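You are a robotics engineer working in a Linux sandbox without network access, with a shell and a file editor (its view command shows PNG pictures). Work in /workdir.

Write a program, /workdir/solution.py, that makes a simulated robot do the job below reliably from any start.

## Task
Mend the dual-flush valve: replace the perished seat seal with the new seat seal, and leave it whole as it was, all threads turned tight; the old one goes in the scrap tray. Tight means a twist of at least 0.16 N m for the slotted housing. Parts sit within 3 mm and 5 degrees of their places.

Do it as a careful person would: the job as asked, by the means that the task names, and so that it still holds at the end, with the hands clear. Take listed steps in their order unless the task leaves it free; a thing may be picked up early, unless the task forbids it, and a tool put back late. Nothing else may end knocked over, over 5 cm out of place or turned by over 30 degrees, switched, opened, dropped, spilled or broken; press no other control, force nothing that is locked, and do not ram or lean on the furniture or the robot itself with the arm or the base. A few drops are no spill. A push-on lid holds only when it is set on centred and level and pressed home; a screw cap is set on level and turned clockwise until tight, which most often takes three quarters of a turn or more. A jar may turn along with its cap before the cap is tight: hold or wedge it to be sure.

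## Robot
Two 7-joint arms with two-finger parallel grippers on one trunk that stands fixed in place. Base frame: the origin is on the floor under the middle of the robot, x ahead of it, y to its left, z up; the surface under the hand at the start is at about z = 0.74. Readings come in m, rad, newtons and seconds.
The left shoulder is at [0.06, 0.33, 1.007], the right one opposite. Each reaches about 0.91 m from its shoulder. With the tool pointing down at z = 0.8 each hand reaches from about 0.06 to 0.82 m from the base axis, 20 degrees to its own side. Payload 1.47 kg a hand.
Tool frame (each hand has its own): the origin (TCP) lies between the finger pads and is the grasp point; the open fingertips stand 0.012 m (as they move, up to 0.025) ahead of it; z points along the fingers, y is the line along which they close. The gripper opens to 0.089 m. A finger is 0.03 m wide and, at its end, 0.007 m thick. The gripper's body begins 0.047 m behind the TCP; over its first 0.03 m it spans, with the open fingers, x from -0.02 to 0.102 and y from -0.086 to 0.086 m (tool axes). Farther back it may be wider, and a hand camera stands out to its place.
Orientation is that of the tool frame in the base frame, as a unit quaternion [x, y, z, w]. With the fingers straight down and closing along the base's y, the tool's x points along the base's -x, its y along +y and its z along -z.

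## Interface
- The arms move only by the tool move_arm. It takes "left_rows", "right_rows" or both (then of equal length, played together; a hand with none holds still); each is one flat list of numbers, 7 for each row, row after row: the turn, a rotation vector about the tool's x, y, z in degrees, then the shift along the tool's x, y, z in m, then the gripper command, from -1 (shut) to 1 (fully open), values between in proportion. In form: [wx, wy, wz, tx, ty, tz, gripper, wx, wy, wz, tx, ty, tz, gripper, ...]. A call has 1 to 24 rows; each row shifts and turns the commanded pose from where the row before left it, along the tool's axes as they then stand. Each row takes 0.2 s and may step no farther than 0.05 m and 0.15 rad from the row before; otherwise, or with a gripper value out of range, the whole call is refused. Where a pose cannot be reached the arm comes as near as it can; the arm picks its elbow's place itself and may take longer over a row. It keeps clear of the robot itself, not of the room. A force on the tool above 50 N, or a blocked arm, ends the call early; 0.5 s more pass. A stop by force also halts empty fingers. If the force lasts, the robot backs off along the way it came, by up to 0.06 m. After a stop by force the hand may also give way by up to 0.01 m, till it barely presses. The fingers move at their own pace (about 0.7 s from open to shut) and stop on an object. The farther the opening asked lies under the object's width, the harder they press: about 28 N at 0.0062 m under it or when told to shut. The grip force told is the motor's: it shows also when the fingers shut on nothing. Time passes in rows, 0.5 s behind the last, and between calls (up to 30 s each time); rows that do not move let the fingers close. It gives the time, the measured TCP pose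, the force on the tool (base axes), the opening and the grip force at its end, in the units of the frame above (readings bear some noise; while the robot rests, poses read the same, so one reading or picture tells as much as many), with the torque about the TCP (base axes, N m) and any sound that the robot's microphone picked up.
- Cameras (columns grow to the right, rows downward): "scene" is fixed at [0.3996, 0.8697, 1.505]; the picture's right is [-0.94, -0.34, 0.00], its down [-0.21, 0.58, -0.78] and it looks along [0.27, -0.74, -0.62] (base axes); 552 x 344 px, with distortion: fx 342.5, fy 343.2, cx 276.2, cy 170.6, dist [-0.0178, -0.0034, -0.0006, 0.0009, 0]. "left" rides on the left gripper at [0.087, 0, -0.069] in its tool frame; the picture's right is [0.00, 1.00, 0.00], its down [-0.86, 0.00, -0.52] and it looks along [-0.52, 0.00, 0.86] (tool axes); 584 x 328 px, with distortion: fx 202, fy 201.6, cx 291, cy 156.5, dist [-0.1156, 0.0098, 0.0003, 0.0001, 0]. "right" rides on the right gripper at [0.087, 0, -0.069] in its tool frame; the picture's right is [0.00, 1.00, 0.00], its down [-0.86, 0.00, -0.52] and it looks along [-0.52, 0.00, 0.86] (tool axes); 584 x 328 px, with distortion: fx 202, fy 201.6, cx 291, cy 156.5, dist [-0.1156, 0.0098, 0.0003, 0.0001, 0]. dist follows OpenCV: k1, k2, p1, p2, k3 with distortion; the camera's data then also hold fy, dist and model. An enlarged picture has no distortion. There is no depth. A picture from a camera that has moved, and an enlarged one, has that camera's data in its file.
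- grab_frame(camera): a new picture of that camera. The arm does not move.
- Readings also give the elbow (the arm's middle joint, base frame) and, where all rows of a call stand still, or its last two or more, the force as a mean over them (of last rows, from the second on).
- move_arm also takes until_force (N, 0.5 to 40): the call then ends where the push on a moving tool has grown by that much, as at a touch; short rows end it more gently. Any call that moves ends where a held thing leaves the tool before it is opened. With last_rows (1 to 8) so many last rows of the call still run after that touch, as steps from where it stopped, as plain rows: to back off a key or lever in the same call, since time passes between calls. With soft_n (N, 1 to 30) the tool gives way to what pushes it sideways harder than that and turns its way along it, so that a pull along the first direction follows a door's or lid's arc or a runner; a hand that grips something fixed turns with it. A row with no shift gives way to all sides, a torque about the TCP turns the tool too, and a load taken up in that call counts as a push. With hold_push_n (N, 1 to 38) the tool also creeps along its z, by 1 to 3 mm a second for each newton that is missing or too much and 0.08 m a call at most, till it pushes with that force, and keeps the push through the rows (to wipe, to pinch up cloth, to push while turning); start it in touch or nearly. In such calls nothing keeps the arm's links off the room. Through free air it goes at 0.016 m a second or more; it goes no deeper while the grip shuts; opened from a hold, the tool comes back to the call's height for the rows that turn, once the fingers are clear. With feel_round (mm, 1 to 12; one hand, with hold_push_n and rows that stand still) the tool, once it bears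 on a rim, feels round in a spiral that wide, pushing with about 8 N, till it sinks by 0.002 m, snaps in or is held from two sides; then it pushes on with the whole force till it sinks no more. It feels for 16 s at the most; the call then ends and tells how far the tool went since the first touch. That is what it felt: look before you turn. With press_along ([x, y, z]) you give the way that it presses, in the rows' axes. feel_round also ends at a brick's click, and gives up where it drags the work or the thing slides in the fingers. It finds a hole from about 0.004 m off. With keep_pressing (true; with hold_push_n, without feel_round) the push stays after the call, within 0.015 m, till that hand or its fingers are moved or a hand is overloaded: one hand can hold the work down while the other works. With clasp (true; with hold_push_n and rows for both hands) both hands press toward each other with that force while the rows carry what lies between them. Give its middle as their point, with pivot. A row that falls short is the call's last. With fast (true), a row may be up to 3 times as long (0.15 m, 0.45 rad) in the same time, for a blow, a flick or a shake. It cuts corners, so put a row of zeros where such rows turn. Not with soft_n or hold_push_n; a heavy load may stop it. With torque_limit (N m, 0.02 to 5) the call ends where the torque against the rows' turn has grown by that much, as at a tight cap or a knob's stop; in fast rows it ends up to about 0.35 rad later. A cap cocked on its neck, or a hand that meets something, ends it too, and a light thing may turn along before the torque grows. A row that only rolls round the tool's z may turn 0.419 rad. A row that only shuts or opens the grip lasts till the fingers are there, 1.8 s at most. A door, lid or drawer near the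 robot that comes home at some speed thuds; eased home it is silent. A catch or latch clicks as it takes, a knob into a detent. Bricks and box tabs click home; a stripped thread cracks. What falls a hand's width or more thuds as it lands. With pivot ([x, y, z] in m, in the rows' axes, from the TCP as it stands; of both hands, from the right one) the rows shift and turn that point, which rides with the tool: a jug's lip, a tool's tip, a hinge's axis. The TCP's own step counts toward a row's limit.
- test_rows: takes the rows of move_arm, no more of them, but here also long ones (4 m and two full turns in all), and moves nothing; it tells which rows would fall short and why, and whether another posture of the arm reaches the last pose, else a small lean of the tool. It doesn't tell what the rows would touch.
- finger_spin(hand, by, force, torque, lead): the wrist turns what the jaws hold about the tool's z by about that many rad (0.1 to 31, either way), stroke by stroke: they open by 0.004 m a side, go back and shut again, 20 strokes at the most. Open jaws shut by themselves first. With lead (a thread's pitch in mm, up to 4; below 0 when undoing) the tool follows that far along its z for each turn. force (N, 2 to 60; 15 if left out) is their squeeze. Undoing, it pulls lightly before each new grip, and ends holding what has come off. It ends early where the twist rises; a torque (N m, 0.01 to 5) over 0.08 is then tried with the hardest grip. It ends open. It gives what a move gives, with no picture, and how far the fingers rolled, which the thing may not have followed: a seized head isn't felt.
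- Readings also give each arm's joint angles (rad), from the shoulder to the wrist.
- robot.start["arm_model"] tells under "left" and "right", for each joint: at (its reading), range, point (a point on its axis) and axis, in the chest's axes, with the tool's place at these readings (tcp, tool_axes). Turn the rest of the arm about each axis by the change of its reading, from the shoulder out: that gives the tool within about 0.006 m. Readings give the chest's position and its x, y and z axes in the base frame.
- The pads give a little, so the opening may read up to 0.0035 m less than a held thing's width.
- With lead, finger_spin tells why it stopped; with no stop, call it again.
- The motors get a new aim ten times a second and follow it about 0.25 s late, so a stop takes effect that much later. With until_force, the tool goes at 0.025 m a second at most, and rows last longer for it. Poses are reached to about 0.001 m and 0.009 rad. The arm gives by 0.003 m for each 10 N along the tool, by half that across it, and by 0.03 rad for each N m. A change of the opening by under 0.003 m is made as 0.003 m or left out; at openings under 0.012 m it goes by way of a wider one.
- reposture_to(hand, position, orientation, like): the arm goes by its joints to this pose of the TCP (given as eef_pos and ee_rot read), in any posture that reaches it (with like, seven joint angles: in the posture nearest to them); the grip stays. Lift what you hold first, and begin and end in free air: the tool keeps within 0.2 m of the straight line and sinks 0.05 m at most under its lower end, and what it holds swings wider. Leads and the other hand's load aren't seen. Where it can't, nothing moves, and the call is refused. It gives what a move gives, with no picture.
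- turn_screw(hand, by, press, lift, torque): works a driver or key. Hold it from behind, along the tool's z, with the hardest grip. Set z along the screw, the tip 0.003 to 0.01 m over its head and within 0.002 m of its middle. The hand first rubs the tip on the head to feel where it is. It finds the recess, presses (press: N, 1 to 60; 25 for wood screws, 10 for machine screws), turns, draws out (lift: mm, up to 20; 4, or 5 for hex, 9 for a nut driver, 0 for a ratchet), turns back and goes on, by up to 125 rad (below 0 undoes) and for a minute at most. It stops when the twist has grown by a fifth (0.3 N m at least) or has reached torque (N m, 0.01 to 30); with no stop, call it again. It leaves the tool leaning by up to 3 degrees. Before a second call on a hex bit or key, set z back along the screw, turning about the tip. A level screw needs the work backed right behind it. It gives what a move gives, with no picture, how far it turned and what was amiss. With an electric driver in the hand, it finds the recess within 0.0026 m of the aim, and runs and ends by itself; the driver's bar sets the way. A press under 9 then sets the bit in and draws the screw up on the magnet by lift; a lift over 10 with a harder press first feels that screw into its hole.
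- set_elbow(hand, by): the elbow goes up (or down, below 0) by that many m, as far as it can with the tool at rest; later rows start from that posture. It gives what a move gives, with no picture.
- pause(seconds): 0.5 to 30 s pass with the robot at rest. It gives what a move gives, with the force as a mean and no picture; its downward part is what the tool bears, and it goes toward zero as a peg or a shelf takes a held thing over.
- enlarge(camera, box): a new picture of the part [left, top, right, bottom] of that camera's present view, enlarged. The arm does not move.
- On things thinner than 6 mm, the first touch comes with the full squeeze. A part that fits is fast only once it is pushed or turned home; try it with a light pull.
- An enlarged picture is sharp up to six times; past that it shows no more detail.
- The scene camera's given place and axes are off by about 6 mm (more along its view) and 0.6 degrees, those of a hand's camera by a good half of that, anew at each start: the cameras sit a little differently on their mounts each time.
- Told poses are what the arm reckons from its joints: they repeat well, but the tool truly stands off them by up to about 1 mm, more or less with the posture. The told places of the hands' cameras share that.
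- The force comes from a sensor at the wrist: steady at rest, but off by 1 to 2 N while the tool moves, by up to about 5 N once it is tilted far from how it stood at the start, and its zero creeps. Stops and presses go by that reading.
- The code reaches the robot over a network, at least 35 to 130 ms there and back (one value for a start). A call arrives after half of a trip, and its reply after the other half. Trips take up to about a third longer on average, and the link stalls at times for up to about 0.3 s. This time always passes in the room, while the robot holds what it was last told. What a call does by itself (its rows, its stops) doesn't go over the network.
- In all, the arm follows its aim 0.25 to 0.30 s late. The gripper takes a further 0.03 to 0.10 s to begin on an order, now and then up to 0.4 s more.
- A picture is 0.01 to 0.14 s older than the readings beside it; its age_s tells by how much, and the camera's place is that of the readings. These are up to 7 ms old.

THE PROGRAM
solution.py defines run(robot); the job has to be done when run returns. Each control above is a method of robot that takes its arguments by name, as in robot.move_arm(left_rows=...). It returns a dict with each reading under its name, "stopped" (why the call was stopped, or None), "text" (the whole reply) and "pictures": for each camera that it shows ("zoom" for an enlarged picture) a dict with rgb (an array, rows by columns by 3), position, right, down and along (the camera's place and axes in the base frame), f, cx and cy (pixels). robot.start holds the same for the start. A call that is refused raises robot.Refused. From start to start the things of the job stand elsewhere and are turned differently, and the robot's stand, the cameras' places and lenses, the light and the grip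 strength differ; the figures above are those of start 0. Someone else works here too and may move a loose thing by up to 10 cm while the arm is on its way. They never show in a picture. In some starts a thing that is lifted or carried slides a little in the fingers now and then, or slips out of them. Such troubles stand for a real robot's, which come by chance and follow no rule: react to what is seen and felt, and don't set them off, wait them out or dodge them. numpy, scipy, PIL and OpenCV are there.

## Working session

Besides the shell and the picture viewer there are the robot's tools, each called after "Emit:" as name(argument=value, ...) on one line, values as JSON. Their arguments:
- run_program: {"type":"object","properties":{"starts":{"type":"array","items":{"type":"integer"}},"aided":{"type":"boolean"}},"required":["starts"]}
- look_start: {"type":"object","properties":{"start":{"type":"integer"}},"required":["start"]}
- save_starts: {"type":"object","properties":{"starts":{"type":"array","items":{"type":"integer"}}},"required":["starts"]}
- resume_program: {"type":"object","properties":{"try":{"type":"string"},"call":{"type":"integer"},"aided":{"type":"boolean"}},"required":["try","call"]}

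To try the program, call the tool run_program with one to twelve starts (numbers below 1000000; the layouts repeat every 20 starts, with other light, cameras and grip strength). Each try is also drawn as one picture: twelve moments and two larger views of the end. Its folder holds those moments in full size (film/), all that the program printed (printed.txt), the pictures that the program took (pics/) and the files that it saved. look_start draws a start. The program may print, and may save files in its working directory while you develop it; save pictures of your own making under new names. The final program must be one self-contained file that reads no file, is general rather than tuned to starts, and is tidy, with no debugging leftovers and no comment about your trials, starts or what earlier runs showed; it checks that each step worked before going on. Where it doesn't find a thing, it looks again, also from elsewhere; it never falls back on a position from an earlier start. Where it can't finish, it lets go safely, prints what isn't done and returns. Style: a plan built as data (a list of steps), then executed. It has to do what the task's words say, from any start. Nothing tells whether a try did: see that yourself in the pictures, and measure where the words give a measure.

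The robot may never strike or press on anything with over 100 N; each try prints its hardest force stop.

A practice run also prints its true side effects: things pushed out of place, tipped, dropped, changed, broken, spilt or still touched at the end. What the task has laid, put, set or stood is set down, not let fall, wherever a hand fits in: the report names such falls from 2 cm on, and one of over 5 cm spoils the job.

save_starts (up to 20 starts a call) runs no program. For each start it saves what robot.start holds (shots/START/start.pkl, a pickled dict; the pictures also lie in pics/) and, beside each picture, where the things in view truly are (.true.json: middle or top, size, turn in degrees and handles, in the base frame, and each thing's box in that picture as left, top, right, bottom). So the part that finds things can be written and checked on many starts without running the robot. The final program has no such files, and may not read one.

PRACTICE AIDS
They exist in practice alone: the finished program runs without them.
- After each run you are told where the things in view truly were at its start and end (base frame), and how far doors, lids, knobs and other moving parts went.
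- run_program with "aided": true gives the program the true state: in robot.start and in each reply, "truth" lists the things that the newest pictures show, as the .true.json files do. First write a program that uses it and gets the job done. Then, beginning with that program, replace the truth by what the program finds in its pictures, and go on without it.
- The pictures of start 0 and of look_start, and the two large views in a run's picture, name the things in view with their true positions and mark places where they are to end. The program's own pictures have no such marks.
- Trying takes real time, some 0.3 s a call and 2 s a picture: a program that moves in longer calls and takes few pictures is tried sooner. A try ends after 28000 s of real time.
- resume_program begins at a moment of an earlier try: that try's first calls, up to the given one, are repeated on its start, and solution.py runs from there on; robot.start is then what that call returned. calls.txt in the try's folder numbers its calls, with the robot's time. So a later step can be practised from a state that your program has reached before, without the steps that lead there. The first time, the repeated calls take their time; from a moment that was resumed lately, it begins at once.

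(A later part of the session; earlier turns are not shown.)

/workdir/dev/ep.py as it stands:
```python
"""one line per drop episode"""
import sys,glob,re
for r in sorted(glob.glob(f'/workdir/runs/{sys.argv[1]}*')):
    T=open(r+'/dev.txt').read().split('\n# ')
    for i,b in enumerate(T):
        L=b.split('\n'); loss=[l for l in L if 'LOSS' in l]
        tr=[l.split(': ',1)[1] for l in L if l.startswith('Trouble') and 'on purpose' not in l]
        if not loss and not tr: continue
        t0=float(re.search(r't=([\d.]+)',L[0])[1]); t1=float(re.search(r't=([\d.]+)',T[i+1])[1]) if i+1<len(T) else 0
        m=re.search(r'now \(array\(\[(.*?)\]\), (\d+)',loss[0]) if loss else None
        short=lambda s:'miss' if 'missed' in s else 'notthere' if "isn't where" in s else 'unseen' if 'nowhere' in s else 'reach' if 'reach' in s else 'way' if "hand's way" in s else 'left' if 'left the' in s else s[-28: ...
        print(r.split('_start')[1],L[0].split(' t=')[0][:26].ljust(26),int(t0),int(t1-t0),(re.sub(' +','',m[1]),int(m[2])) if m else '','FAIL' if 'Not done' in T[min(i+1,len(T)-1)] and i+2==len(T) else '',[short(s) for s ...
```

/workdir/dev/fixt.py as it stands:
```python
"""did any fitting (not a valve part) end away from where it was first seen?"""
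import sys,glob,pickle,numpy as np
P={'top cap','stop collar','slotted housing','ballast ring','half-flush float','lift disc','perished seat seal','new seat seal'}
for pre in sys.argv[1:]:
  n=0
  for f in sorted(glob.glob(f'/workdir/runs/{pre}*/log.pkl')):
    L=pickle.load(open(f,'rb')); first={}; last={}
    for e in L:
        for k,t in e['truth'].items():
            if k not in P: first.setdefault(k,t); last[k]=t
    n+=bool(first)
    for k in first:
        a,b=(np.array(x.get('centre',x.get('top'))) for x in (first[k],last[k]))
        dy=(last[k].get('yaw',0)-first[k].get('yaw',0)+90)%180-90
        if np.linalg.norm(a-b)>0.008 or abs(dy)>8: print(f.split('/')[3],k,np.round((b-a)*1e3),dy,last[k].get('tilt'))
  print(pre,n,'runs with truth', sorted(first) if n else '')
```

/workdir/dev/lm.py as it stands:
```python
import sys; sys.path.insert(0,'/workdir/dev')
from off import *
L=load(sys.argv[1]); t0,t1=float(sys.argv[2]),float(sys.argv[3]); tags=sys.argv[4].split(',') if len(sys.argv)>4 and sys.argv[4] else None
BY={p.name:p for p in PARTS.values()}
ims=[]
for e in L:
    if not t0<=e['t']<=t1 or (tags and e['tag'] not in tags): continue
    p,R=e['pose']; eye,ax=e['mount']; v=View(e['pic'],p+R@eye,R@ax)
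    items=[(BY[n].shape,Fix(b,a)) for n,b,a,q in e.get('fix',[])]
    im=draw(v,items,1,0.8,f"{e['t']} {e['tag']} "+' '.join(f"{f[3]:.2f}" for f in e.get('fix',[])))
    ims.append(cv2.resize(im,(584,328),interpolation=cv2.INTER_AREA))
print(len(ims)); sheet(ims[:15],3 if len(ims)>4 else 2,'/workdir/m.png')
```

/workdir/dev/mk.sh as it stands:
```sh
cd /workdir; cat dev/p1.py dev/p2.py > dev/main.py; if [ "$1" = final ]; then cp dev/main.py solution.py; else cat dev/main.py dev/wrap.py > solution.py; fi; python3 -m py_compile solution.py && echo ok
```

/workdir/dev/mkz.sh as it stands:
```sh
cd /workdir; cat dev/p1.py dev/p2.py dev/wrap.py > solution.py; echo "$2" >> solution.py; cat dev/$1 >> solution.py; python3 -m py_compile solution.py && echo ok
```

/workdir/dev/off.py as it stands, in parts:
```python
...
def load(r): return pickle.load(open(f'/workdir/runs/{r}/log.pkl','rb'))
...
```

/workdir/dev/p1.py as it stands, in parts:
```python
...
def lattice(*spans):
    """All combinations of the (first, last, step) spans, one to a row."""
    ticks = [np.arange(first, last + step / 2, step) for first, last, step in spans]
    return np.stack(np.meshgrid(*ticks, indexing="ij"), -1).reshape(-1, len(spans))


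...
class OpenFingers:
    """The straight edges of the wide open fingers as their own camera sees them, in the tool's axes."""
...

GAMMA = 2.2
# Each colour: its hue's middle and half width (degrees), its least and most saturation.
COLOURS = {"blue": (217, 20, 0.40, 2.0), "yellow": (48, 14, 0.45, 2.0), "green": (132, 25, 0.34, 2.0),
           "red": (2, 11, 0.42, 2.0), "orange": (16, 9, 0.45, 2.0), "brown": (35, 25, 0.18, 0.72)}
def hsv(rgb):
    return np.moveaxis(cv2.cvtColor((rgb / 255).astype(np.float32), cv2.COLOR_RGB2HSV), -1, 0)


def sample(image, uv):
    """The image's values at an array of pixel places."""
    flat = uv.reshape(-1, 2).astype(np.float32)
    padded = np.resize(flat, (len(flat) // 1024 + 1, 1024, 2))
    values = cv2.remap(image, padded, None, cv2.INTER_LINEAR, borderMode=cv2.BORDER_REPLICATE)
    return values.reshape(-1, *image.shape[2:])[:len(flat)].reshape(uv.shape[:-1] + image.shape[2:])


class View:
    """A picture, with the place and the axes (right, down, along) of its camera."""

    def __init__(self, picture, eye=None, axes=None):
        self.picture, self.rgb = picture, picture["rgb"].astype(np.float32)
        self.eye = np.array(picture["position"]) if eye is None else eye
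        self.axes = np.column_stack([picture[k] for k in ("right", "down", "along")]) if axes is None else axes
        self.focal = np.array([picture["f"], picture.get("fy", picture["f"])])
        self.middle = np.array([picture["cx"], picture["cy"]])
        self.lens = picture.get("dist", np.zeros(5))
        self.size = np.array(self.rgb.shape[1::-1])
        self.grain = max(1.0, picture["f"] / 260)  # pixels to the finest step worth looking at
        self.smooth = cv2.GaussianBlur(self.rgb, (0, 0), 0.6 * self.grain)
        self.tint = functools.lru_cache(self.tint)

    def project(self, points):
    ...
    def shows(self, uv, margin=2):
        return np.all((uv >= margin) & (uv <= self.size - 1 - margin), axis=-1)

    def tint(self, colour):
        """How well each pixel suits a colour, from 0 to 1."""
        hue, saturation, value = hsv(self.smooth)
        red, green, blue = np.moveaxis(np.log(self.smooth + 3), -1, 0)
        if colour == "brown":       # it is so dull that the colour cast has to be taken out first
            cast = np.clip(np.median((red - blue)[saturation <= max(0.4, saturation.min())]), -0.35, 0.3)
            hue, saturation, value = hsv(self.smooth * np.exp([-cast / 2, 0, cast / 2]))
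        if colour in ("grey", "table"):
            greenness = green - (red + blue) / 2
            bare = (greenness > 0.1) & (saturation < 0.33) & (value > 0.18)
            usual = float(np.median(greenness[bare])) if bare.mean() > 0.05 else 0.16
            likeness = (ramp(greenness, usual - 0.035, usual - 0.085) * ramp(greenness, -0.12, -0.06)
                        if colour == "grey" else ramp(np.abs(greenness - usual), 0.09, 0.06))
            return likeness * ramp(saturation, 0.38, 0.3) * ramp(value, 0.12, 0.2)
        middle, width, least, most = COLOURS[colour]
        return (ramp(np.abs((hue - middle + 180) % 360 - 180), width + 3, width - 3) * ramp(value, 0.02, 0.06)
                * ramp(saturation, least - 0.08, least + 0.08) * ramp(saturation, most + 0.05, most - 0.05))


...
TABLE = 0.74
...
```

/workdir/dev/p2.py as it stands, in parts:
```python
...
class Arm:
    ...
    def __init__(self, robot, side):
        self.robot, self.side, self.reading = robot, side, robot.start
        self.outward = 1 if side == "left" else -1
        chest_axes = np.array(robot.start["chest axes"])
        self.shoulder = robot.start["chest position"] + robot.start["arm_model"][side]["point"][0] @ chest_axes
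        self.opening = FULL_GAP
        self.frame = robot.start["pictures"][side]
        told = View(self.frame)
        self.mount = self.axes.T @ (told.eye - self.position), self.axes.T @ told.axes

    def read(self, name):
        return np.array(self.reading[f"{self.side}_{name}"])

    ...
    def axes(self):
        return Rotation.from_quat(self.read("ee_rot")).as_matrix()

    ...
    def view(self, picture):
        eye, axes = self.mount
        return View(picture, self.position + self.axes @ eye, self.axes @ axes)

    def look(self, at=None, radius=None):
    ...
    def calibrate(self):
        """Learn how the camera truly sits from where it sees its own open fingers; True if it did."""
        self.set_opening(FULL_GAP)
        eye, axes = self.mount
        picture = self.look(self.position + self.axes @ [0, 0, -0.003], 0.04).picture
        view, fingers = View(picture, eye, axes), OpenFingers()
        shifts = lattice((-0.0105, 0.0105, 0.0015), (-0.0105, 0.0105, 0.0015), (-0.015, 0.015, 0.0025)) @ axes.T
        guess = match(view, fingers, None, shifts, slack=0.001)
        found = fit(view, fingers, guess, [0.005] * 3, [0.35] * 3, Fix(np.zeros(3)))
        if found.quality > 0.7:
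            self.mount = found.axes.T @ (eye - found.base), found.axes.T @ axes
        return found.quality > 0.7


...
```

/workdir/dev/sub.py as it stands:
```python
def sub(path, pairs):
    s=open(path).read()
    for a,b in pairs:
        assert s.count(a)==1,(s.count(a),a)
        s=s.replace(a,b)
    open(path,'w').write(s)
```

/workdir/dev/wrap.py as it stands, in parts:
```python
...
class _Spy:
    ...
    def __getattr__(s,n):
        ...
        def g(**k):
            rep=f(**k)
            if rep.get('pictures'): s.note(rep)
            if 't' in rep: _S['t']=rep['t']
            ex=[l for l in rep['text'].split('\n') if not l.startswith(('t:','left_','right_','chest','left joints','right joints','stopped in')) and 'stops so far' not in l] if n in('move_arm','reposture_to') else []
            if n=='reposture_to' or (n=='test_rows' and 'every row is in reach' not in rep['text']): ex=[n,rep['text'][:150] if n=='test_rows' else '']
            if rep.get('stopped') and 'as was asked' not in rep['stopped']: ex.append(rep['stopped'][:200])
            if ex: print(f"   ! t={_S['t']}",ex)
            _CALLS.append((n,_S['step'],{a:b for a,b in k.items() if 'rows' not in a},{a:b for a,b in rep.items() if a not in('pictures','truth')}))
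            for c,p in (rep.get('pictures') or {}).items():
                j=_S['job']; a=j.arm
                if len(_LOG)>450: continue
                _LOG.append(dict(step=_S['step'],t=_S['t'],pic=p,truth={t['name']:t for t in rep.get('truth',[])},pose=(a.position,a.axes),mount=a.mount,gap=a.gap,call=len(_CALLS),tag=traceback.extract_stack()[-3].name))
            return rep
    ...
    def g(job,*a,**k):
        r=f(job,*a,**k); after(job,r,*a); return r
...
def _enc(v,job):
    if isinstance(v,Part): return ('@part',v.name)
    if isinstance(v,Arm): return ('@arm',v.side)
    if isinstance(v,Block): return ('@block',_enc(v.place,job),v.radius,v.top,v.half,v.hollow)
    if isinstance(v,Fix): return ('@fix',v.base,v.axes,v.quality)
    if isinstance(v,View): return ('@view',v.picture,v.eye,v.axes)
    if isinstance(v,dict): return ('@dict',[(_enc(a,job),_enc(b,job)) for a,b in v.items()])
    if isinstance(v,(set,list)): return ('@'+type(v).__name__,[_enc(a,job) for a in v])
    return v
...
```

View /workdir/m.png

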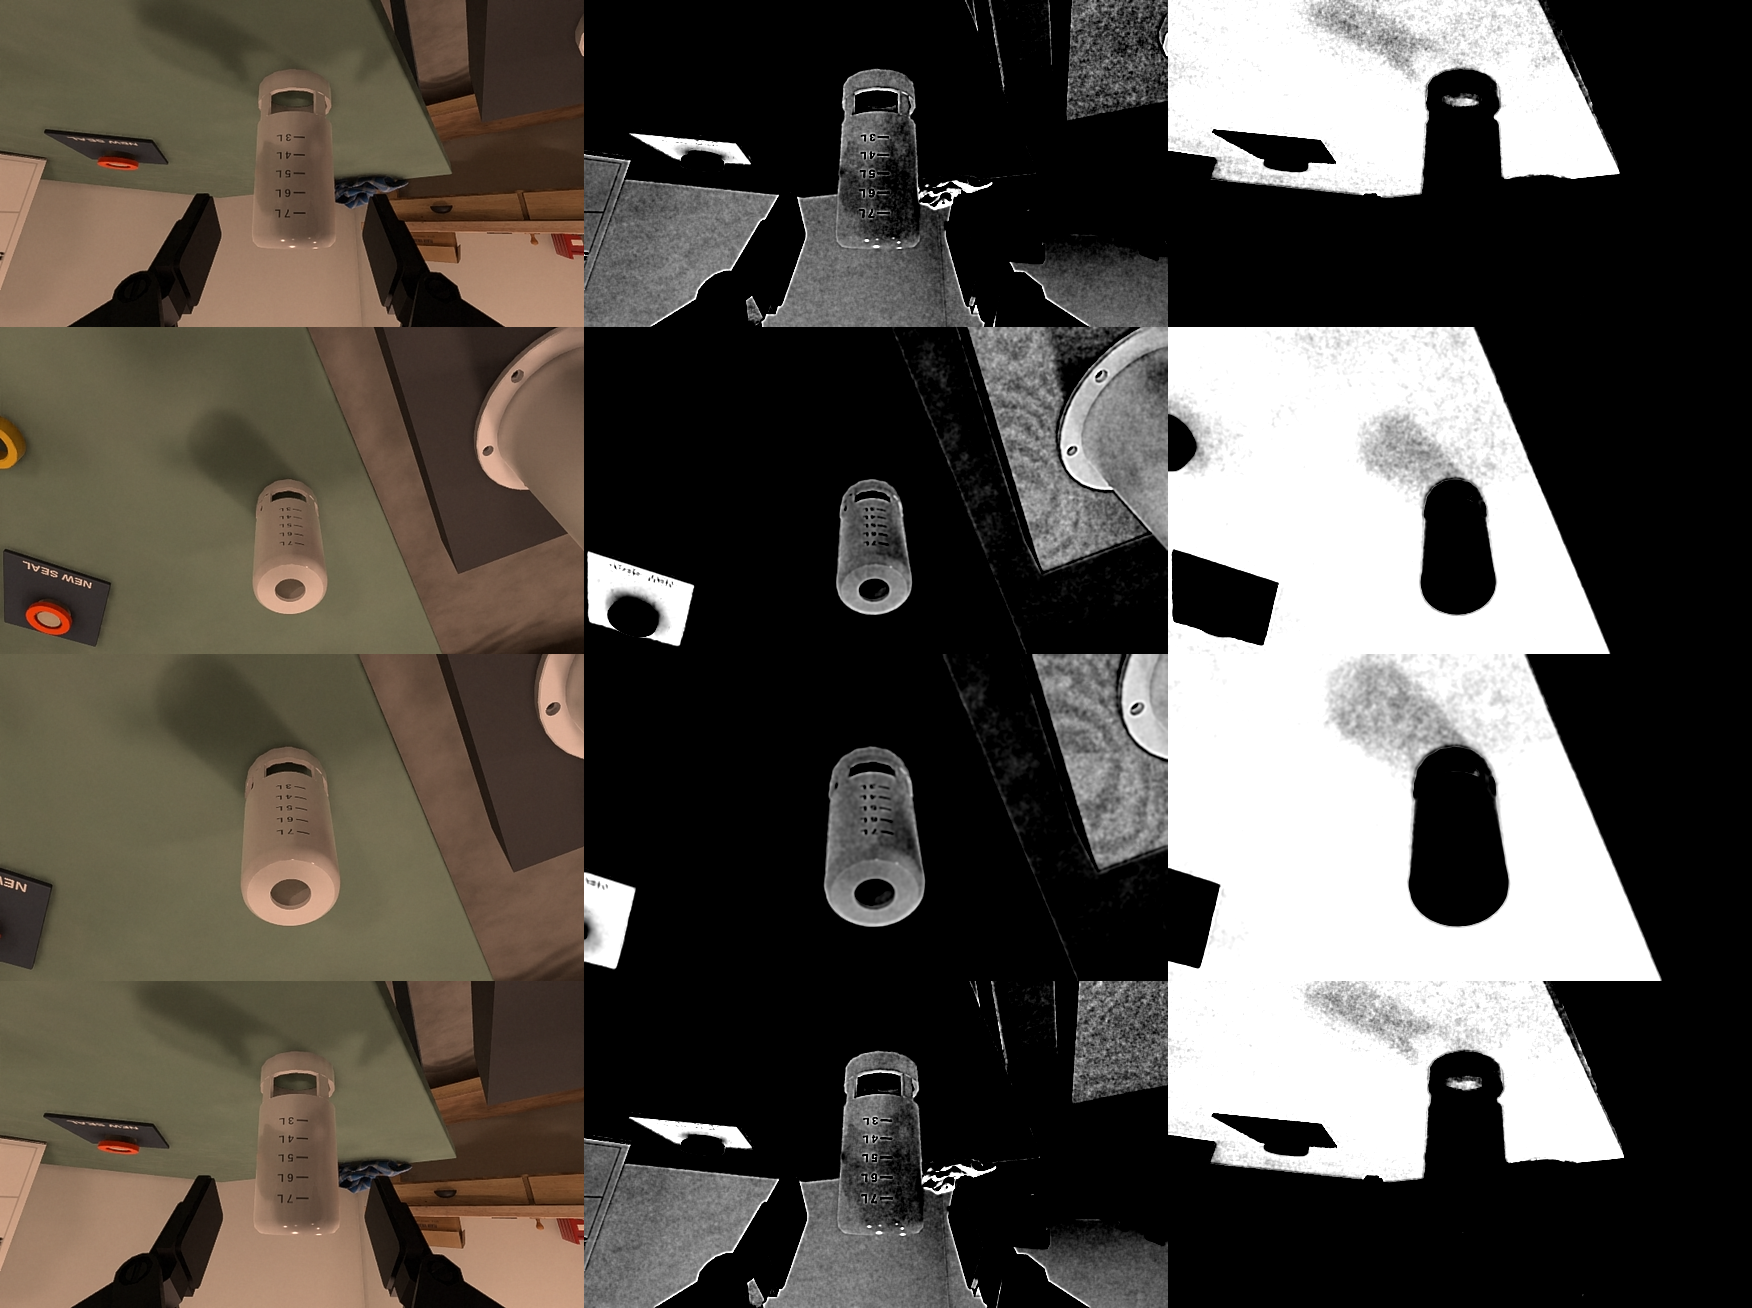

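Emit:
save_starts(starts=[1000,1001,1002,1003,1004,1005,1006,1007,1008,1009,1010,1011,1012,1013,1014,1015,1016,1017,1018,1019])

```text
shots/1000: start.pkl, pics/000_scene.true.json, pics/000_right.true.json, pics/000_left.true.json
shots/1001: start.pkl, pics/000_scene.true.json, pics/000_right.true.json, pics/000_left.true.json
shots/1002: start.pkl, pics/000_scene.true.json, pics/000_right.true.json, pics/000_left.true.json
shots/1003: start.pkl, pics/000_scene.true.json, pics/000_right.true.json, pics/000_left.true.json
shots/1004: start.pkl, pics/000_scene.true.json, pics/000_right.true.json, pics/000_left.true.json
shots/1005: start.pkl, pics/000_scene.true.json, pics/000_right.true.json, pics/000_left.true.json
shots/1006: start.pkl, pics/000_scene.true.json, pics/000_right.true.json, pics/000_left.true.json
shots/1007: start.pkl, pics/000_scene.true.json, pics/000_right.true.json, pics/000_left.true.json
shots/1008: start.pkl, pics/000_scene.true.json, pics/000_right.true.json, pics/000_left.true.json
shots/1009: start.pkl, pics/000_scene.true.json, pics/000_right.true.json, pics/000_left.true.json
shots/1010: start.pkl, pics/000_scene.true.json, pics/000_right.true.json, pics/000_left.true.json
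shots/1011: start.pkl, pics/000_scene.true.json, pics/000_right.true.json, pics/000_left.true.json
shots/1012: start.pkl, pics/000_scene.true.json, pics/000_right.true.json, pics/000_left.true.json
shots/1013: start.pkl, pics/000_scene.true.json, pics/000_right.true.json, pics/000_left.true.json
shots/1014: start.pkl, pics/000_scene.true.json, pics/000_right.true.json, pics/000_left.true.json
shots/1015: start.pkl, pics/000_scene.true.json, pics/000_right.true.json, pics/000_left.true.json
shots/1016: start.pkl, pics/000_scene.true.json, pics/000_right.true.json, pics/000_left.true.json
shots/1017: start.pkl, pics/000_scene.true.json, pics/000_right.true.json, pics/000_left.true.json
shots/1018: start.pkl, pics/000_scene.true.json, pics/000_right.true.json, pics/000_left.true.json
shots/1019: start.pkl, pics/000_scene.true.json, pics/000_right.true.json, pics/000_left.true.json
```

Emit:
save_starts(starts=[1020,1021,1022,1023,1024,1025,1026,1027,1028,1029,1030,1031,1032,1033,1034,1035,1036,1037,1038,1039])

```text
shots/1020: start.pkl, pics/000_scene.true.json, pics/000_right.true.json, pics/000_left.true.json
shots/1021: start.pkl, pics/000_scene.true.json, pics/000_right.true.json, pics/000_left.true.json
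shots/1022: start.pkl, pics/000_scene.true.json, pics/000_right.true.json, pics/000_left.true.json
shots/1023: start.pkl, pics/000_scene.true.json, pics/000_right.true.json, pics/000_left.true.json
shots/1024: start.pkl, pics/000_scene.true.json, pics/000_right.true.json, pics/000_left.true.json
shots/1025: start.pkl, pics/000_scene.true.json, pics/000_right.true.json, pics/000_left.true.json
shots/1026: start.pkl, pics/000_scene.true.json, pics/000_right.true.json, pics/000_left.true.json
shots/1027: start.pkl, pics/000_scene.true.json, pics/000_right.true.json, pics/000_left.true.json
shots/1028: start.pkl, pics/000_scene.true.json, pics/000_right.true.json, pics/000_left.true.json
shots/1029: start.pkl, pics/000_scene.true.json, pics/000_right.true.json, pics/000_left.true.json
shots/1030: start.pkl, pics/000_scene.true.json, pics/000_right.true.json, pics/000_left.true.json
shots/1031: start.pkl, pics/000_scene.true.json, pics/000_right.true.json, pics/000_left.true.json
shots/1032: start.pkl, pics/000_scene.true.json, pics/000_right.true.json, pics/000_left.true.json
shots/1033: start.pkl, pics/000_scene.true.json, pics/000_right.true.json, pics/000_left.true.json
shots/1034: start.pkl, pics/000_scene.true.json, pics/000_right.true.json, pics/000_left.true.json
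shots/1035: start.pkl, pics/000_scene.true.json, pics/000_right.true.json, pics/000_left.true.json
shots/1036: start.pkl, pics/000_scene.true.json, pics/000_right.true.json, pics/000_left.true.json
shots/1037: start.pkl, pics/000_scene.true.json, pics/000_right.true.json, pics/000_left.true.json
shots/1038: start.pkl, pics/000_scene.true.json, pics/000_right.true.json, pics/000_left.true.json
shots/1039: start.pkl, pics/000_scene.true.json, pics/000_right.true.json, pics/000_left.true.json
```

Emit:
save_starts(starts=[1040,1041,1042,1043,1044,1045,1046,1047,1048,1049,1050,1051,1052,1053,1054,1055,1056,1057,1058,1059])

```text
shots/1040: start.pkl, pics/000_scene.true.json, pics/000_right.true.json, pics/000_left.true.json
shots/1041: start.pkl, pics/000_scene.true.json, pics/000_right.true.json, pics/000_left.true.json
shots/1042: start.pkl, pics/000_scene.true.json, pics/000_right.true.json, pics/000_left.true.json
shots/1043: start.pkl, pics/000_scene.true.json, pics/000_right.true.json, pics/000_left.true.json
shots/1044: start.pkl, pics/000_scene.true.json, pics/000_right.true.json, pics/000_left.true.json
shots/1045: start.pkl, pics/000_scene.true.json, pics/000_right.true.json, pics/000_left.true.json
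shots/1046: start.pkl, pics/000_scene.true.json, pics/000_right.true.json, pics/000_left.true.json
shots/1047: start.pkl, pics/000_scene.true.json, pics/000_right.true.json, pics/000_left.true.json
shots/1048: start.pkl, pics/000_scene.true.json, pics/000_right.true.json, pics/000_left.true.json
shots/1049: start.pkl, pics/000_scene.true.json, pics/000_right.true.json, pics/000_left.true.json
shots/1050: start.pkl, pics/000_scene.true.json, pics/000_right.true.json, pics/000_left.true.json
shots/1051: start.pkl, pics/000_scene.true.json, pics/000_right.true.json, pics/000_left.true.json
shots/1052: start.pkl, pics/000_scene.true.json, pics/000_right.true.json, pics/000_left.true.json
shots/1053: start.pkl, pics/000_scene.true.json, pics/000_right.true.json, pics/000_left.true.json
shots/1054: start.pkl, pics/000_scene.true.json, pics/000_right.true.json, pics/000_left.true.json
shots/1055: start.pkl, pics/000_scene.true.json, pics/000_right.true.json, pics/000_left.true.json
shots/1056: start.pkl, pics/000_scene.true.json, pics/000_right.true.json, pics/000_left.true.json
shots/1057: start.pkl, pics/000_scene.true.json, pics/000_right.true.json, pics/000_left.true.json
shots/1058: start.pkl, pics/000_scene.true.json, pics/000_right.true.json, pics/000_left.true.json
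shots/1059: start.pkl, pics/000_scene.true.json, pics/000_right.true.json, pics/000_left.true.json
```

Emit:
save_starts(starts=[1060,1061,1062,1063,1064,1065,1066,1067,1068,1069,1070,1071,1072,1073,1074,1075,1076,1077,1078,1079])

```text
shots/1060: start.pkl, pics/000_scene.true.json, pics/000_right.true.json, pics/000_left.true.json
shots/1061: start.pkl, pics/000_scene.true.json, pics/000_right.true.json, pics/000_left.true.json
shots/1062: start.pkl, pics/000_scene.true.json, pics/000_right.true.json, pics/000_left.true.json
shots/1063: start.pkl, pics/000_scene.true.json, pics/000_right.true.json, pics/000_left.true.json
shots/1064: start.pkl, pics/000_scene.true.json, pics/000_right.true.json, pics/000_left.true.json
shots/1065: start.pkl, pics/000_scene.true.json, pics/000_right.true.json, pics/000_left.true.json
shots/1066: start.pkl, pics/000_scene.true.json, pics/000_right.true.json, pics/000_left.true.json
shots/1067: start.pkl, pics/000_scene.true.json, pics/000_right.true.json, pics/000_left.true.json
shots/1068: start.pkl, pics/000_scene.true.json, pics/000_right.true.json, pics/000_left.true.json
shots/1069: start.pkl, pics/000_scene.true.json, pics/000_right.true.json, pics/000_left.true.json
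shots/1070: start.pkl, pics/000_scene.true.json, pics/000_right.true.json, pics/000_left.true.json
shots/1071: start.pkl, pics/000_scene.true.json, pics/000_right.true.json, pics/000_left.true.json
shots/1072: start.pkl, pics/000_scene.true.json, pics/000_right.true.json, pics/000_left.true.json
shots/1073: start.pkl, pics/000_scene.true.json, pics/000_right.true.json, pics/000_left.true.json
shots/1074: start.pkl, pics/000_scene.true.json, pics/000_right.true.json, pics/000_left.true.json
shots/1075: start.pkl, pics/000_scene.true.json, pics/000_right.true.json, pics/000_left.true.json
shots/1076: start.pkl, pics/000_scene.true.json, pics/000_right.true.json, pics/000_left.true.json
shots/1077: start.pkl, pics/000_scene.true.json, pics/000_right.true.json, pics/000_left.true.json
shots/1078: start.pkl, pics/000_scene.true.json, pics/000_right.true.json, pics/000_left.true.json
shots/1079: start.pkl, pics/000_scene.true.json, pics/000_right.true.json, pics/000_left.true.json
```

Emit:
save_starts(starts=[1080,1081,1082,1083,1084,1085,1086,1087,1088,1089,1090,1091,1092,1093,1094,1095,1096,1097,1098,154])

```text
shots/1080: start.pkl, pics/000_scene.true.json, pics/000_right.true.json, pics/000_left.true.json
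shots/1081: start.pkl, pics/000_scene.true.json, pics/000_right.true.json, pics/000_left.true.json
shots/1082: start.pkl, pics/000_scene.true.json, pics/000_right.true.json, pics/000_left.true.json
shots/1083: start.pkl, pics/000_scene.true.json, pics/000_right.true.json, pics/000_left.true.json
shots/1084: start.pkl, pics/000_scene.true.json, pics/000_right.true.json, pics/000_left.true.json
shots/1085: start.pkl, pics/000_scene.true.json, pics/000_right.true.json, pics/000_left.true.json
shots/1086: start.pkl, pics/000_scene.true.json, pics/000_right.true.json, pics/000_left.true.json
shots/1087: start.pkl, pics/000_scene.true.json, pics/000_right.true.json, pics/000_left.true.json
shots/1088: start.pkl, pics/000_scene.true.json, pics/000_right.true.json, pics/000_left.true.json
shots/1089: start.pkl, pics/000_scene.true.json, pics/000_right.true.json, pics/000_left.true.json
shots/1090: start.pkl, pics/000_scene.true.json, pics/000_right.true.json, pics/000_left.true.json
shots/1091: start.pkl, pics/000_scene.true.json, pics/000_right.true.json, pics/000_left.true.json
shots/1092: start.pkl, pics/000_scene.true.json, pics/000_right.true.json, pics/000_left.true.json
shots/1093: start.pkl, pics/000_scene.true.json, pics/000_right.true.json, pics/000_left.true.json
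shots/1094: start.pkl, pics/000_scene.true.json, pics/000_right.true.json, pics/000_left.true.json
shots/1095: start.pkl, pics/000_scene.true.json, pics/000_right.true.json, pics/000_left.true.json
shots/1096: start.pkl, pics/000_scene.true.json, pics/000_right.true.json, pics/000_left.true.json
shots/1097: start.pkl, pics/000_scene.true.json, pics/000_right.true.json, pics/000_left.true.json
shots/1098: start.pkl, pics/000_scene.true.json, pics/000_right.true.json, pics/000_left.true.json
shots/154: start.pkl, pics/000_scene.true.json, pics/000_right.true.json, pics/000_left.true.json
```

```bash
cd /workdir; cat > dev/wb1.py <<'EOF'
import sys,pickle,numpy as np,cv2,glob,os
exec(open('dev/p1.py').read())
rows=[]
for d in sorted(glob.glob('shots/*'),key=lambda s:int(s.split('/')[1])):
    S=pickle.load(open(d+'/start.pkl','rb'))
    for ci,c in enumerate(('left','right','scene')):
        v=View(S['pictures'][c]); g=lattice((0.26,0.6,0.01),(-0.5,0.5,0.01),(0.74,0.74,1)); uv=v.project(g); ok=v.shows(uv)&((g-v.eye)@v.axes[:,2]>0.1)
        px=sample(v.smooth,uv[ok]); l=np.log(px+3); ch=np.c_[l[:,0]-l[:,2],l[:,1]-(l[:,0]+l[:,2])/2]
        # mode
        dd=np.abs(ch[::5,None]-ch[None])/[0.06,0.03]; near=(dd.max(-1)<1); b=near.sum(1).argmax(); m=np.median(ch[near[b]],0)
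        rows.append((int(d.split('/')[1]),ci,*m,near[b].mean(),np.median(px[near[b]].max(1)),*np.percentile(ch[near[b]],[10,90],axis=0).ravel()))
R=np.array(rows); np.save('/tmp/wb.npy',R)
for ci in range(3):
    r=R[R[:,1]==ci]; print(ci,'rb',np.percentile(r[:,2],[0,2,10,50,90,98,100]).round(3),'gr',np.percentile(r[:,3],[0,2,10,50,90,98,100]).round(3),'share',np.percentile(r[:,4],[0,10,50]).round(2),'val',np.percentile(r[:,5],[0,2,10,50,90,100]).round())
H=R[R[:,1]<2]
for k,nm in ((2,'rb'),(3,'gr'),(5,'val')):
    o=H[np.argsort(H[:,k])]; print(nm,'low',[(int(a[0]),int(a[1]),round(a[k],2)) for a in o[:8]]); print(nm,'high',[(int(a[0]),int(a[1]),round(a[k],2)) for a in o[::-1][:8]])
print('L-R diff',np.std(R[0::3,2:4]-R[1::3,2:4],0),'L-S',np.std(R[0::3,2:4]-R[2::3,2:4],0))
im=np.full((500,900,3),255,np.uint8)
for a in R: cv2.circle(im,(int(450+a[2]*800),int(480-a[3]*1500)),3,[(255,0,0),(0,0,255),(0,160,0)][int(a[1])],-1)
cv2.imwrite('m.png',im)
EOF
timeout 500 python3 dev/wb1.py 2>&1 | sed 's/np.float64//g'
```

```text
0 rb [-0.264 -0.229 -0.137 -0.056  0.032  0.088  0.158] gr [0.09  0.117 0.129 0.147 0.171 0.184 0.189] share [0.8  0.85 0.92] val [ 86.  94. 101. 116. 142. 163.]
1 rb [-0.225 -0.192 -0.132 -0.05   0.03   0.074  0.332] gr [0.099 0.116 0.127 0.149 0.167 0.182 0.192] share [0.78 0.85 0.92] val [ 86.  91. 103. 119. 139. 169.]
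2 rb [-0.249 -0.149 -0.134 -0.059  0.027  0.061  0.142] gr [-0.01   0.007  0.123  0.15   0.174  0.18   0.211] share [0.49 0.53 0.68] val [ 74.  81.  91. 112. 132. 233.]
rb low [(1082, 0, (-0.26)), (1031, 0, (-0.24)), (1000, 0, (-0.23)), (1, 1, (-0.23)), (17, 0, (-0.22)), (1045, 0, (-0.21)), (19, 1, (-0.2)), (1020, 0, (-0.2))]
rb high [(154, 1, (0.33)), (12, 0, (0.16)), (1035, 0, (0.1)), (1067, 0, (0.1)), (1072, 1, (0.09)), (1010, 1, (0.08)), (1070, 0, (0.07)), (1072, 0, (0.07))]
gr low [(18, 0, (0.09)), (1024, 1, (0.1)), (154, 1, (0.1)), (1022, 0, (0.11)), (1038, 1, (0.12)), (1097, 0, (0.12)), (17, 1, (0.12)), (1091, 1, (0.12))]
gr high [(12, 1, (0.19)), (1077, 0, (0.19)), (1031, 0, (0.19)), (1055, 1, (0.19)), (1048, 0, (0.18)), (1055, 0, (0.18)), (1061, 1, (0.18)), (1072, 1, (0.18))]
val low [(1058, 0, (85.8)), (1032, 1, (86.18)), (1075, 1, (88.22)), (1, 1, (90.02)), (1071, 1, (92.15)), (1097, 0, (92.54)), (1032, 0, (93.79)), (1067, 0, (93.91))]
val high [(1047, 1, (168.71)), (1008, 0, (162.73)), (1068, 0, (156.88)), (1076, 0, (156.16)), (1082, 0, (154.46)), (1047, 0, (151.95)), (1085, 0, (149.11)), (154, 0, (148.39))]
L-R diff [0.06973211 0.01355186] L-S [0.06760731 0.0393177 ]
```

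```bash
cd /workdir; cat > dev/wb2.py <<'EOF'
import sys,pickle,numpy as np,cv2,glob,os
exec(open('dev/p1.py').read())
for d in sys.argv[1:]:
    L=pickle.load(open(f'runs/{d}/log.pkl','rb')); C=pickle.load(open(f'runs/{d}/calls.pkl','rb')); out={}
    for e in L[:150]:
        cam=C[e['call']-1][2].get('camera')
        if cam is None: continue
        v=View(e['pic']); g=lattice((0.26,0.6,0.01),(-0.5,0.5,0.01),(0.74,0.74,1)); uv=v.project(g); ok=v.shows(uv)&((g-v.eye)@v.axes[:,2]>0.05)
        if ok.sum()<60: continue
        px=sample(v.smooth,uv[ok]); l=np.log(px+3); ch=np.c_[l[:,0]-l[:,2],l[:,1]-(l[:,0]+l[:,2])/2]
        ch=ch[(ch[:,1]>0.06)&(ch[:,1]<0.3)]
        if len(ch)>40: out.setdefault(cam,[]).append(np.median(ch,0))
    for cam,o in out.items(): print(d,cam,len(o),'rb',np.percentile(o,[0,10,50,90,100],axis=0)[:,0].round(2),'gr',np.percentile(o,[0,10,50,90,100],axis=0)[:,1].round(3))
    del L
EOF
timeout 500 python3 dev/wb2.py 056_start154 056_start155 056_start156 055_start149 055_start150 055_start153 045_start12 045_start17 045_start18
```

```text
056_start154 right 60 rb [0.32 0.32 0.33 0.34 0.36] gr [0.094 0.097 0.11  0.114 0.117]
056_start154 scene 2 rb [-0.07 -0.07 -0.07 -0.07 -0.07] gr [0.168 0.168 0.168 0.169 0.169]
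056_start154 left 45 rb [-0.06 -0.06 -0.06 -0.05 -0.05] gr [0.134 0.139 0.146 0.158 0.159]
056_start155 right 37 rb [0.01 0.01 0.02 0.03 0.03] gr [0.158 0.162 0.17  0.176 0.179]
056_start156 right 40 rb [0.04 0.04 0.04 0.05 0.06] gr [0.147 0.152 0.158 0.163 0.166]
056_start156 scene 2 rb [-0.05 -0.05 -0.05 -0.05 -0.05] gr [0.159 0.159 0.159 0.159 0.159]
055_start149 right 50 rb [-0.03 -0.03 -0.02 -0.01  0.  ] gr [0.157 0.162 0.168 0.172 0.18 ]
055_start149 scene 6 rb [-0.04 -0.04 -0.04 -0.04 -0.04] gr [0.16  0.16  0.16  0.161 0.161]
055_start149 left 1 rb [-0.04 -0.04 -0.04 -0.04 -0.04] gr [0.171 0.171 0.171 0.171 0.171]
055_start150 right 49 rb [-0.05 -0.03 -0.03 -0.02 -0.01] gr [0.169 0.173 0.184 0.19  0.192]
055_start150 scene 6 rb [-0.11 -0.11 -0.11 -0.1  -0.1 ] gr [0.169 0.169 0.175 0.176 0.176]
055_start153 left 36 rb [-0.01 -0.01 -0.    0.01  0.02] gr [0.134 0.141 0.152 0.164 0.166]
055_start153 right 2 rb [-0.03 -0.03 -0.03 -0.03 -0.03] gr [0.132 0.132 0.132 0.133 0.133]
055_start153 scene 2 rb [-0.06 -0.06 -0.06 -0.06 -0.06] gr [0.142 0.142 0.142 0.142 0.142]
045_start12 left 27 rb [0.15 0.16 0.17 0.17 0.17] gr [0.164 0.172 0.182 0.189 0.194]
045_start17 right 34 rb [-0.19 -0.18 -0.17 -0.17 -0.16] gr [0.121 0.129 0.136 0.143 0.146]
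045_start17 left 1 rb [-0.23 -0.23 -0.23 -0.23 -0.23] gr [0.145 0.145 0.145 0.145 0.145]
045_start18 left 37 rb [-0.17 -0.17 -0.16 -0.15 -0.15] gr [0.092 0.094 0.099 0.114 0.12 ]
045_start18 right 3 rb [-0.09 -0.09 -0.08 -0.08 -0.08] gr [0.154 0.154 0.154 0.159 0.16 ]
```

```bash
cd /workdir; cp dev/p1.py dev/p1_v9.py; cp dev/p2.py dev/p2_v9.py; cat > /tmp/e.py <<'EOF'
import sys; sys.path.insert(0,'dev')
from sub import sub
sub('dev/p1.py',[
("""GAMMA = 2.2
""","""GAMMA = 2.2
TABLE_GREEN = np.exp([-0.03, 0.15, 0.03])       # the table's red, green and blue to one another, without a cast
"""),
('''    """A picture, with the place and the axes (right, down, along) of its camera."""

    def __init__(self, picture, eye=None, axes=None):
''','''    """A picture, with the place and the axes (right, down, along) of its camera and that camera's white balance."""

    def __init__(self, picture, eye=None, axes=None, balance=None):
'''),
("""        self.smooth = cv2.GaussianBlur(self.rgb, (0, 0), 0.6 * self.grain)
        self.tint = functools.lru_cache(self.tint)
""",'''        self.balance = self.white_balance() if balance is None else balance
        self.smooth = cv2.GaussianBlur(self.rgb, (0, 0), 0.6 * self.grain) * self.balance.astype(np.float32)
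        self.tint = functools.lru_cache(self.tint)

    def white_balance(self):
        """The gains that give the table before the robot its true green."""
        spots = self.project(lattice((0.26, 0.6, 0.01), (-0.5, 0.5, 0.01), (TABLE, TABLE, 1)))
        logs = np.log(sample(cv2.blur(self.rgb, (5, 5)), spots[self.shows(spots)]) + 3)
        logs = logs[logs @ [-0.5, 1, -0.5] > 0.05]
        gains = np.log(TABLE_GREEN) - (np.median(logs - logs[:, 1:2], 0) if len(logs) else np.log(TABLE_GREEN))
        return np.exp(gains - gains.mean())
'''),
("""        red, green, blue = np.moveaxis(np.log(self.smooth + 3), -1, 0)
        if colour == "brown":       # it is so dull that the colour cast has to be taken out first
            cast = np.clip(np.median((red - blue)[saturation <= max(0.4, saturation.min())]), -0.35, 0.3)
            hue, saturation, value = hsv(self.smooth * np.exp([-cast / 2, 0, cast / 2]))
        if colour in ("grey", "table"):
            greenness = green - (red + blue) / 2
""","""        if colour in ("grey", "table"):
            greenness = np.log(self.smooth + 3) @ np.float32([-0.5, 1, -0.5])
"""),
])
sub('dev/p2.py',[
("""        self.mount = self.axes.T @ (told.eye - self.position), self.axes.T @ told.axes
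""","""        self.mount = self.axes.T @ (told.eye - self.position), self.axes.T @ told.axes
        self.balance = told.balance
"""),
("""        return View(picture, self.position + self.axes @ eye, self.axes @ axes)
""","""        return View(picture, self.position + self.axes @ eye, self.axes @ axes, self.balance)
"""),
("""View(picture, eye, axes), OpenFingers()""","""View(picture, eye, axes, self.balance), OpenFingers()"""),
])
sub('dev/wrap.py',[
("return ('@view',v.picture,v.eye,v.axes)","return ('@view',v.picture,v.eye,v.axes,v.balance)"),
("mount=a.mount,","mount=a.mount,balance=a.balance,"),
])
EOF
python3 /tmp/e.py; cat > dev/wb3.py <<'EOF'
import sys,pickle,numpy as np,cv2,glob,os,json
exec(open('dev/p1.py').read())
W=np.load('/tmp/wb.npy'); rows=[]
for d in sorted(glob.glob('shots/*'),key=lambda s:int(s.split('/')[1])):
    S=pickle.load(open(d+'/start.pkl','rb')); n=int(d.split('/')[1])
    T=json.load(open(d+'/pics/000_scene.true.json')); T=T if isinstance(T,list) else T.get('things',T)
    cap=[t for t in T if t['name'] in('top cap','repair stand','slotted housing')]
    y=cap[0]['centre'][1] if cap else np.nan
    for ci,c in enumerate(('left','right','scene')):
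        v=View(S['pictures'][c]); g=v.rgb.mean(-1); tab=cv2.erode((v.tint('table')>0.9).astype(np.uint8),np.ones((7,7)))>0
        l=np.log(v.smooth+3)[tab]; ch=np.median(np.c_[l[:,0]-l[:,2],l[:,1]-(l[:,0]+l[:,2])/2],0)
        noise=np.std((g-cv2.blur(g,(5,5)))[tab])/g[tab].mean()
        a=cv2.GaussianBlur(g,(0,0),0.6); b=cv2.GaussianBlur(g,(0,0),2.0); mag=lambda x:np.hypot(*np.gradient(x))
        top=mag(b)>np.percentile(mag(b),98); sharp=np.percentile(mag(a)[top],90)/np.percentile(mag(b)[top],90)
        main=ci==(0 if y>0 else 1)
        rows.append((n,ci,main,*ch,noise,sharp,g[tab].mean(),*W[(W[:,0]==n)&(W[:,1]==ci)][0,2:4],tab.mean()))
R=np.array(rows); np.save('/tmp/wb3.npy',R)
for ci in range(3):
    r=R[R[:,1]==ci]; print(ci,[np.percentile(r[:,k],[0,5,50,95,100]).round(3).tolist() for k in (3,4,5,6,10)])
H=R[R[:,2]==1]
for k,nm in ((5,'noise'),(6,'sharp'),(7,'val'),(8,'rb'),(9,'gr')):
    o=H[np.argsort(H[:,k])]; f=lambda o:[(int(a[0]),float(round(a[k],3))) for a in o[:5]]; print(nm,'low',f(o),'high',f(o[::-1]))
EOF
timeout 500 python3 dev/wb3.py
```

```text
0 [[-0.077, -0.066, -0.06, -0.056, -0.054], [0.145, 0.148, 0.151, 0.154, 0.159], [0.006, 0.007, 0.011, 0.021, 0.023], [1.614, 1.677, 1.964, 2.233, 2.405], [0.218, 0.266, 0.342, 0.408, 0.433]]
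1 [[-0.068, -0.065, -0.059, -0.055, -0.049], [0.141, 0.147, 0.15, 0.153, 0.156], [0.006, 0.007, 0.011, 0.02, 0.025], [1.585, 1.707, 1.997, 2.266, 2.368], [0.254, 0.27, 0.332, 0.406, 0.434]]
2 [[-0.069, -0.066, -0.06, -0.055, -0.052], [0.149, 0.153, 0.156, 0.159, 0.164], [0.007, 0.008, 0.012, 0.024, 0.035], [1.831, 1.974, 2.185, 2.443, 2.582], [0.159, 0.238, 0.387, 0.558, 0.589]]
noise low [(1021, 0.006), (1001, 0.006), (11, 0.006), (1062, 0.007), (19, 0.007)] high [(1045, 0.023), (1083, 0.022), (1033, 0.022), (1086, 0.022), (1049, 0.022)]
sharp low [(6, 1.585), (1084, 1.668), (15, 1.691), (5, 1.705), (1064, 1.708)] high [(1040, 2.405), (1028, 2.368), (1056, 2.367), (1082, 2.328), (1008, 2.312)]
val low [(1075, 76.529), (1058, 76.799), (1, 81.714), (1067, 85.297), (1077, 88.934)] high [(1047, 142.021), (1085, 136.138), (5, 134.79), (1008, 132.527), (1093, 130.634)]
rb low [(1031, -0.242), (1000, -0.233), (1, -0.225), (1045, -0.208), (19, -0.2)] high [(154, 0.332), (12, 0.158), (1067, 0.097), (1010, 0.081), (1072, 0.067)]
gr low [(18, 0.09), (1024, 0.099), (154, 0.099), (17, 0.119), (1092, 0.121)] high [(1031, 0.187), (1055, 0.187), (1061, 0.182), (1077, 0.179), (1018, 0.179)]
```

```bash
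cd /workdir; grep -n "View(" dev/lm.py dev/ep.py dev/fixt.py; sed -i "s/View(e\['pic'\]\(.*\))/View(e['pic']\1)/" dev/lm.py; awk 'length>120{print FILENAME": "FNR": "length}' dev/p1.py dev/p2.py; sh dev/mk.sh
```

```text
dev/lm.py:8:    p,R=e['pose']; eye,ax=e['mount']; v=View(e['pic'],p+R@eye,R@ax)
ok
```

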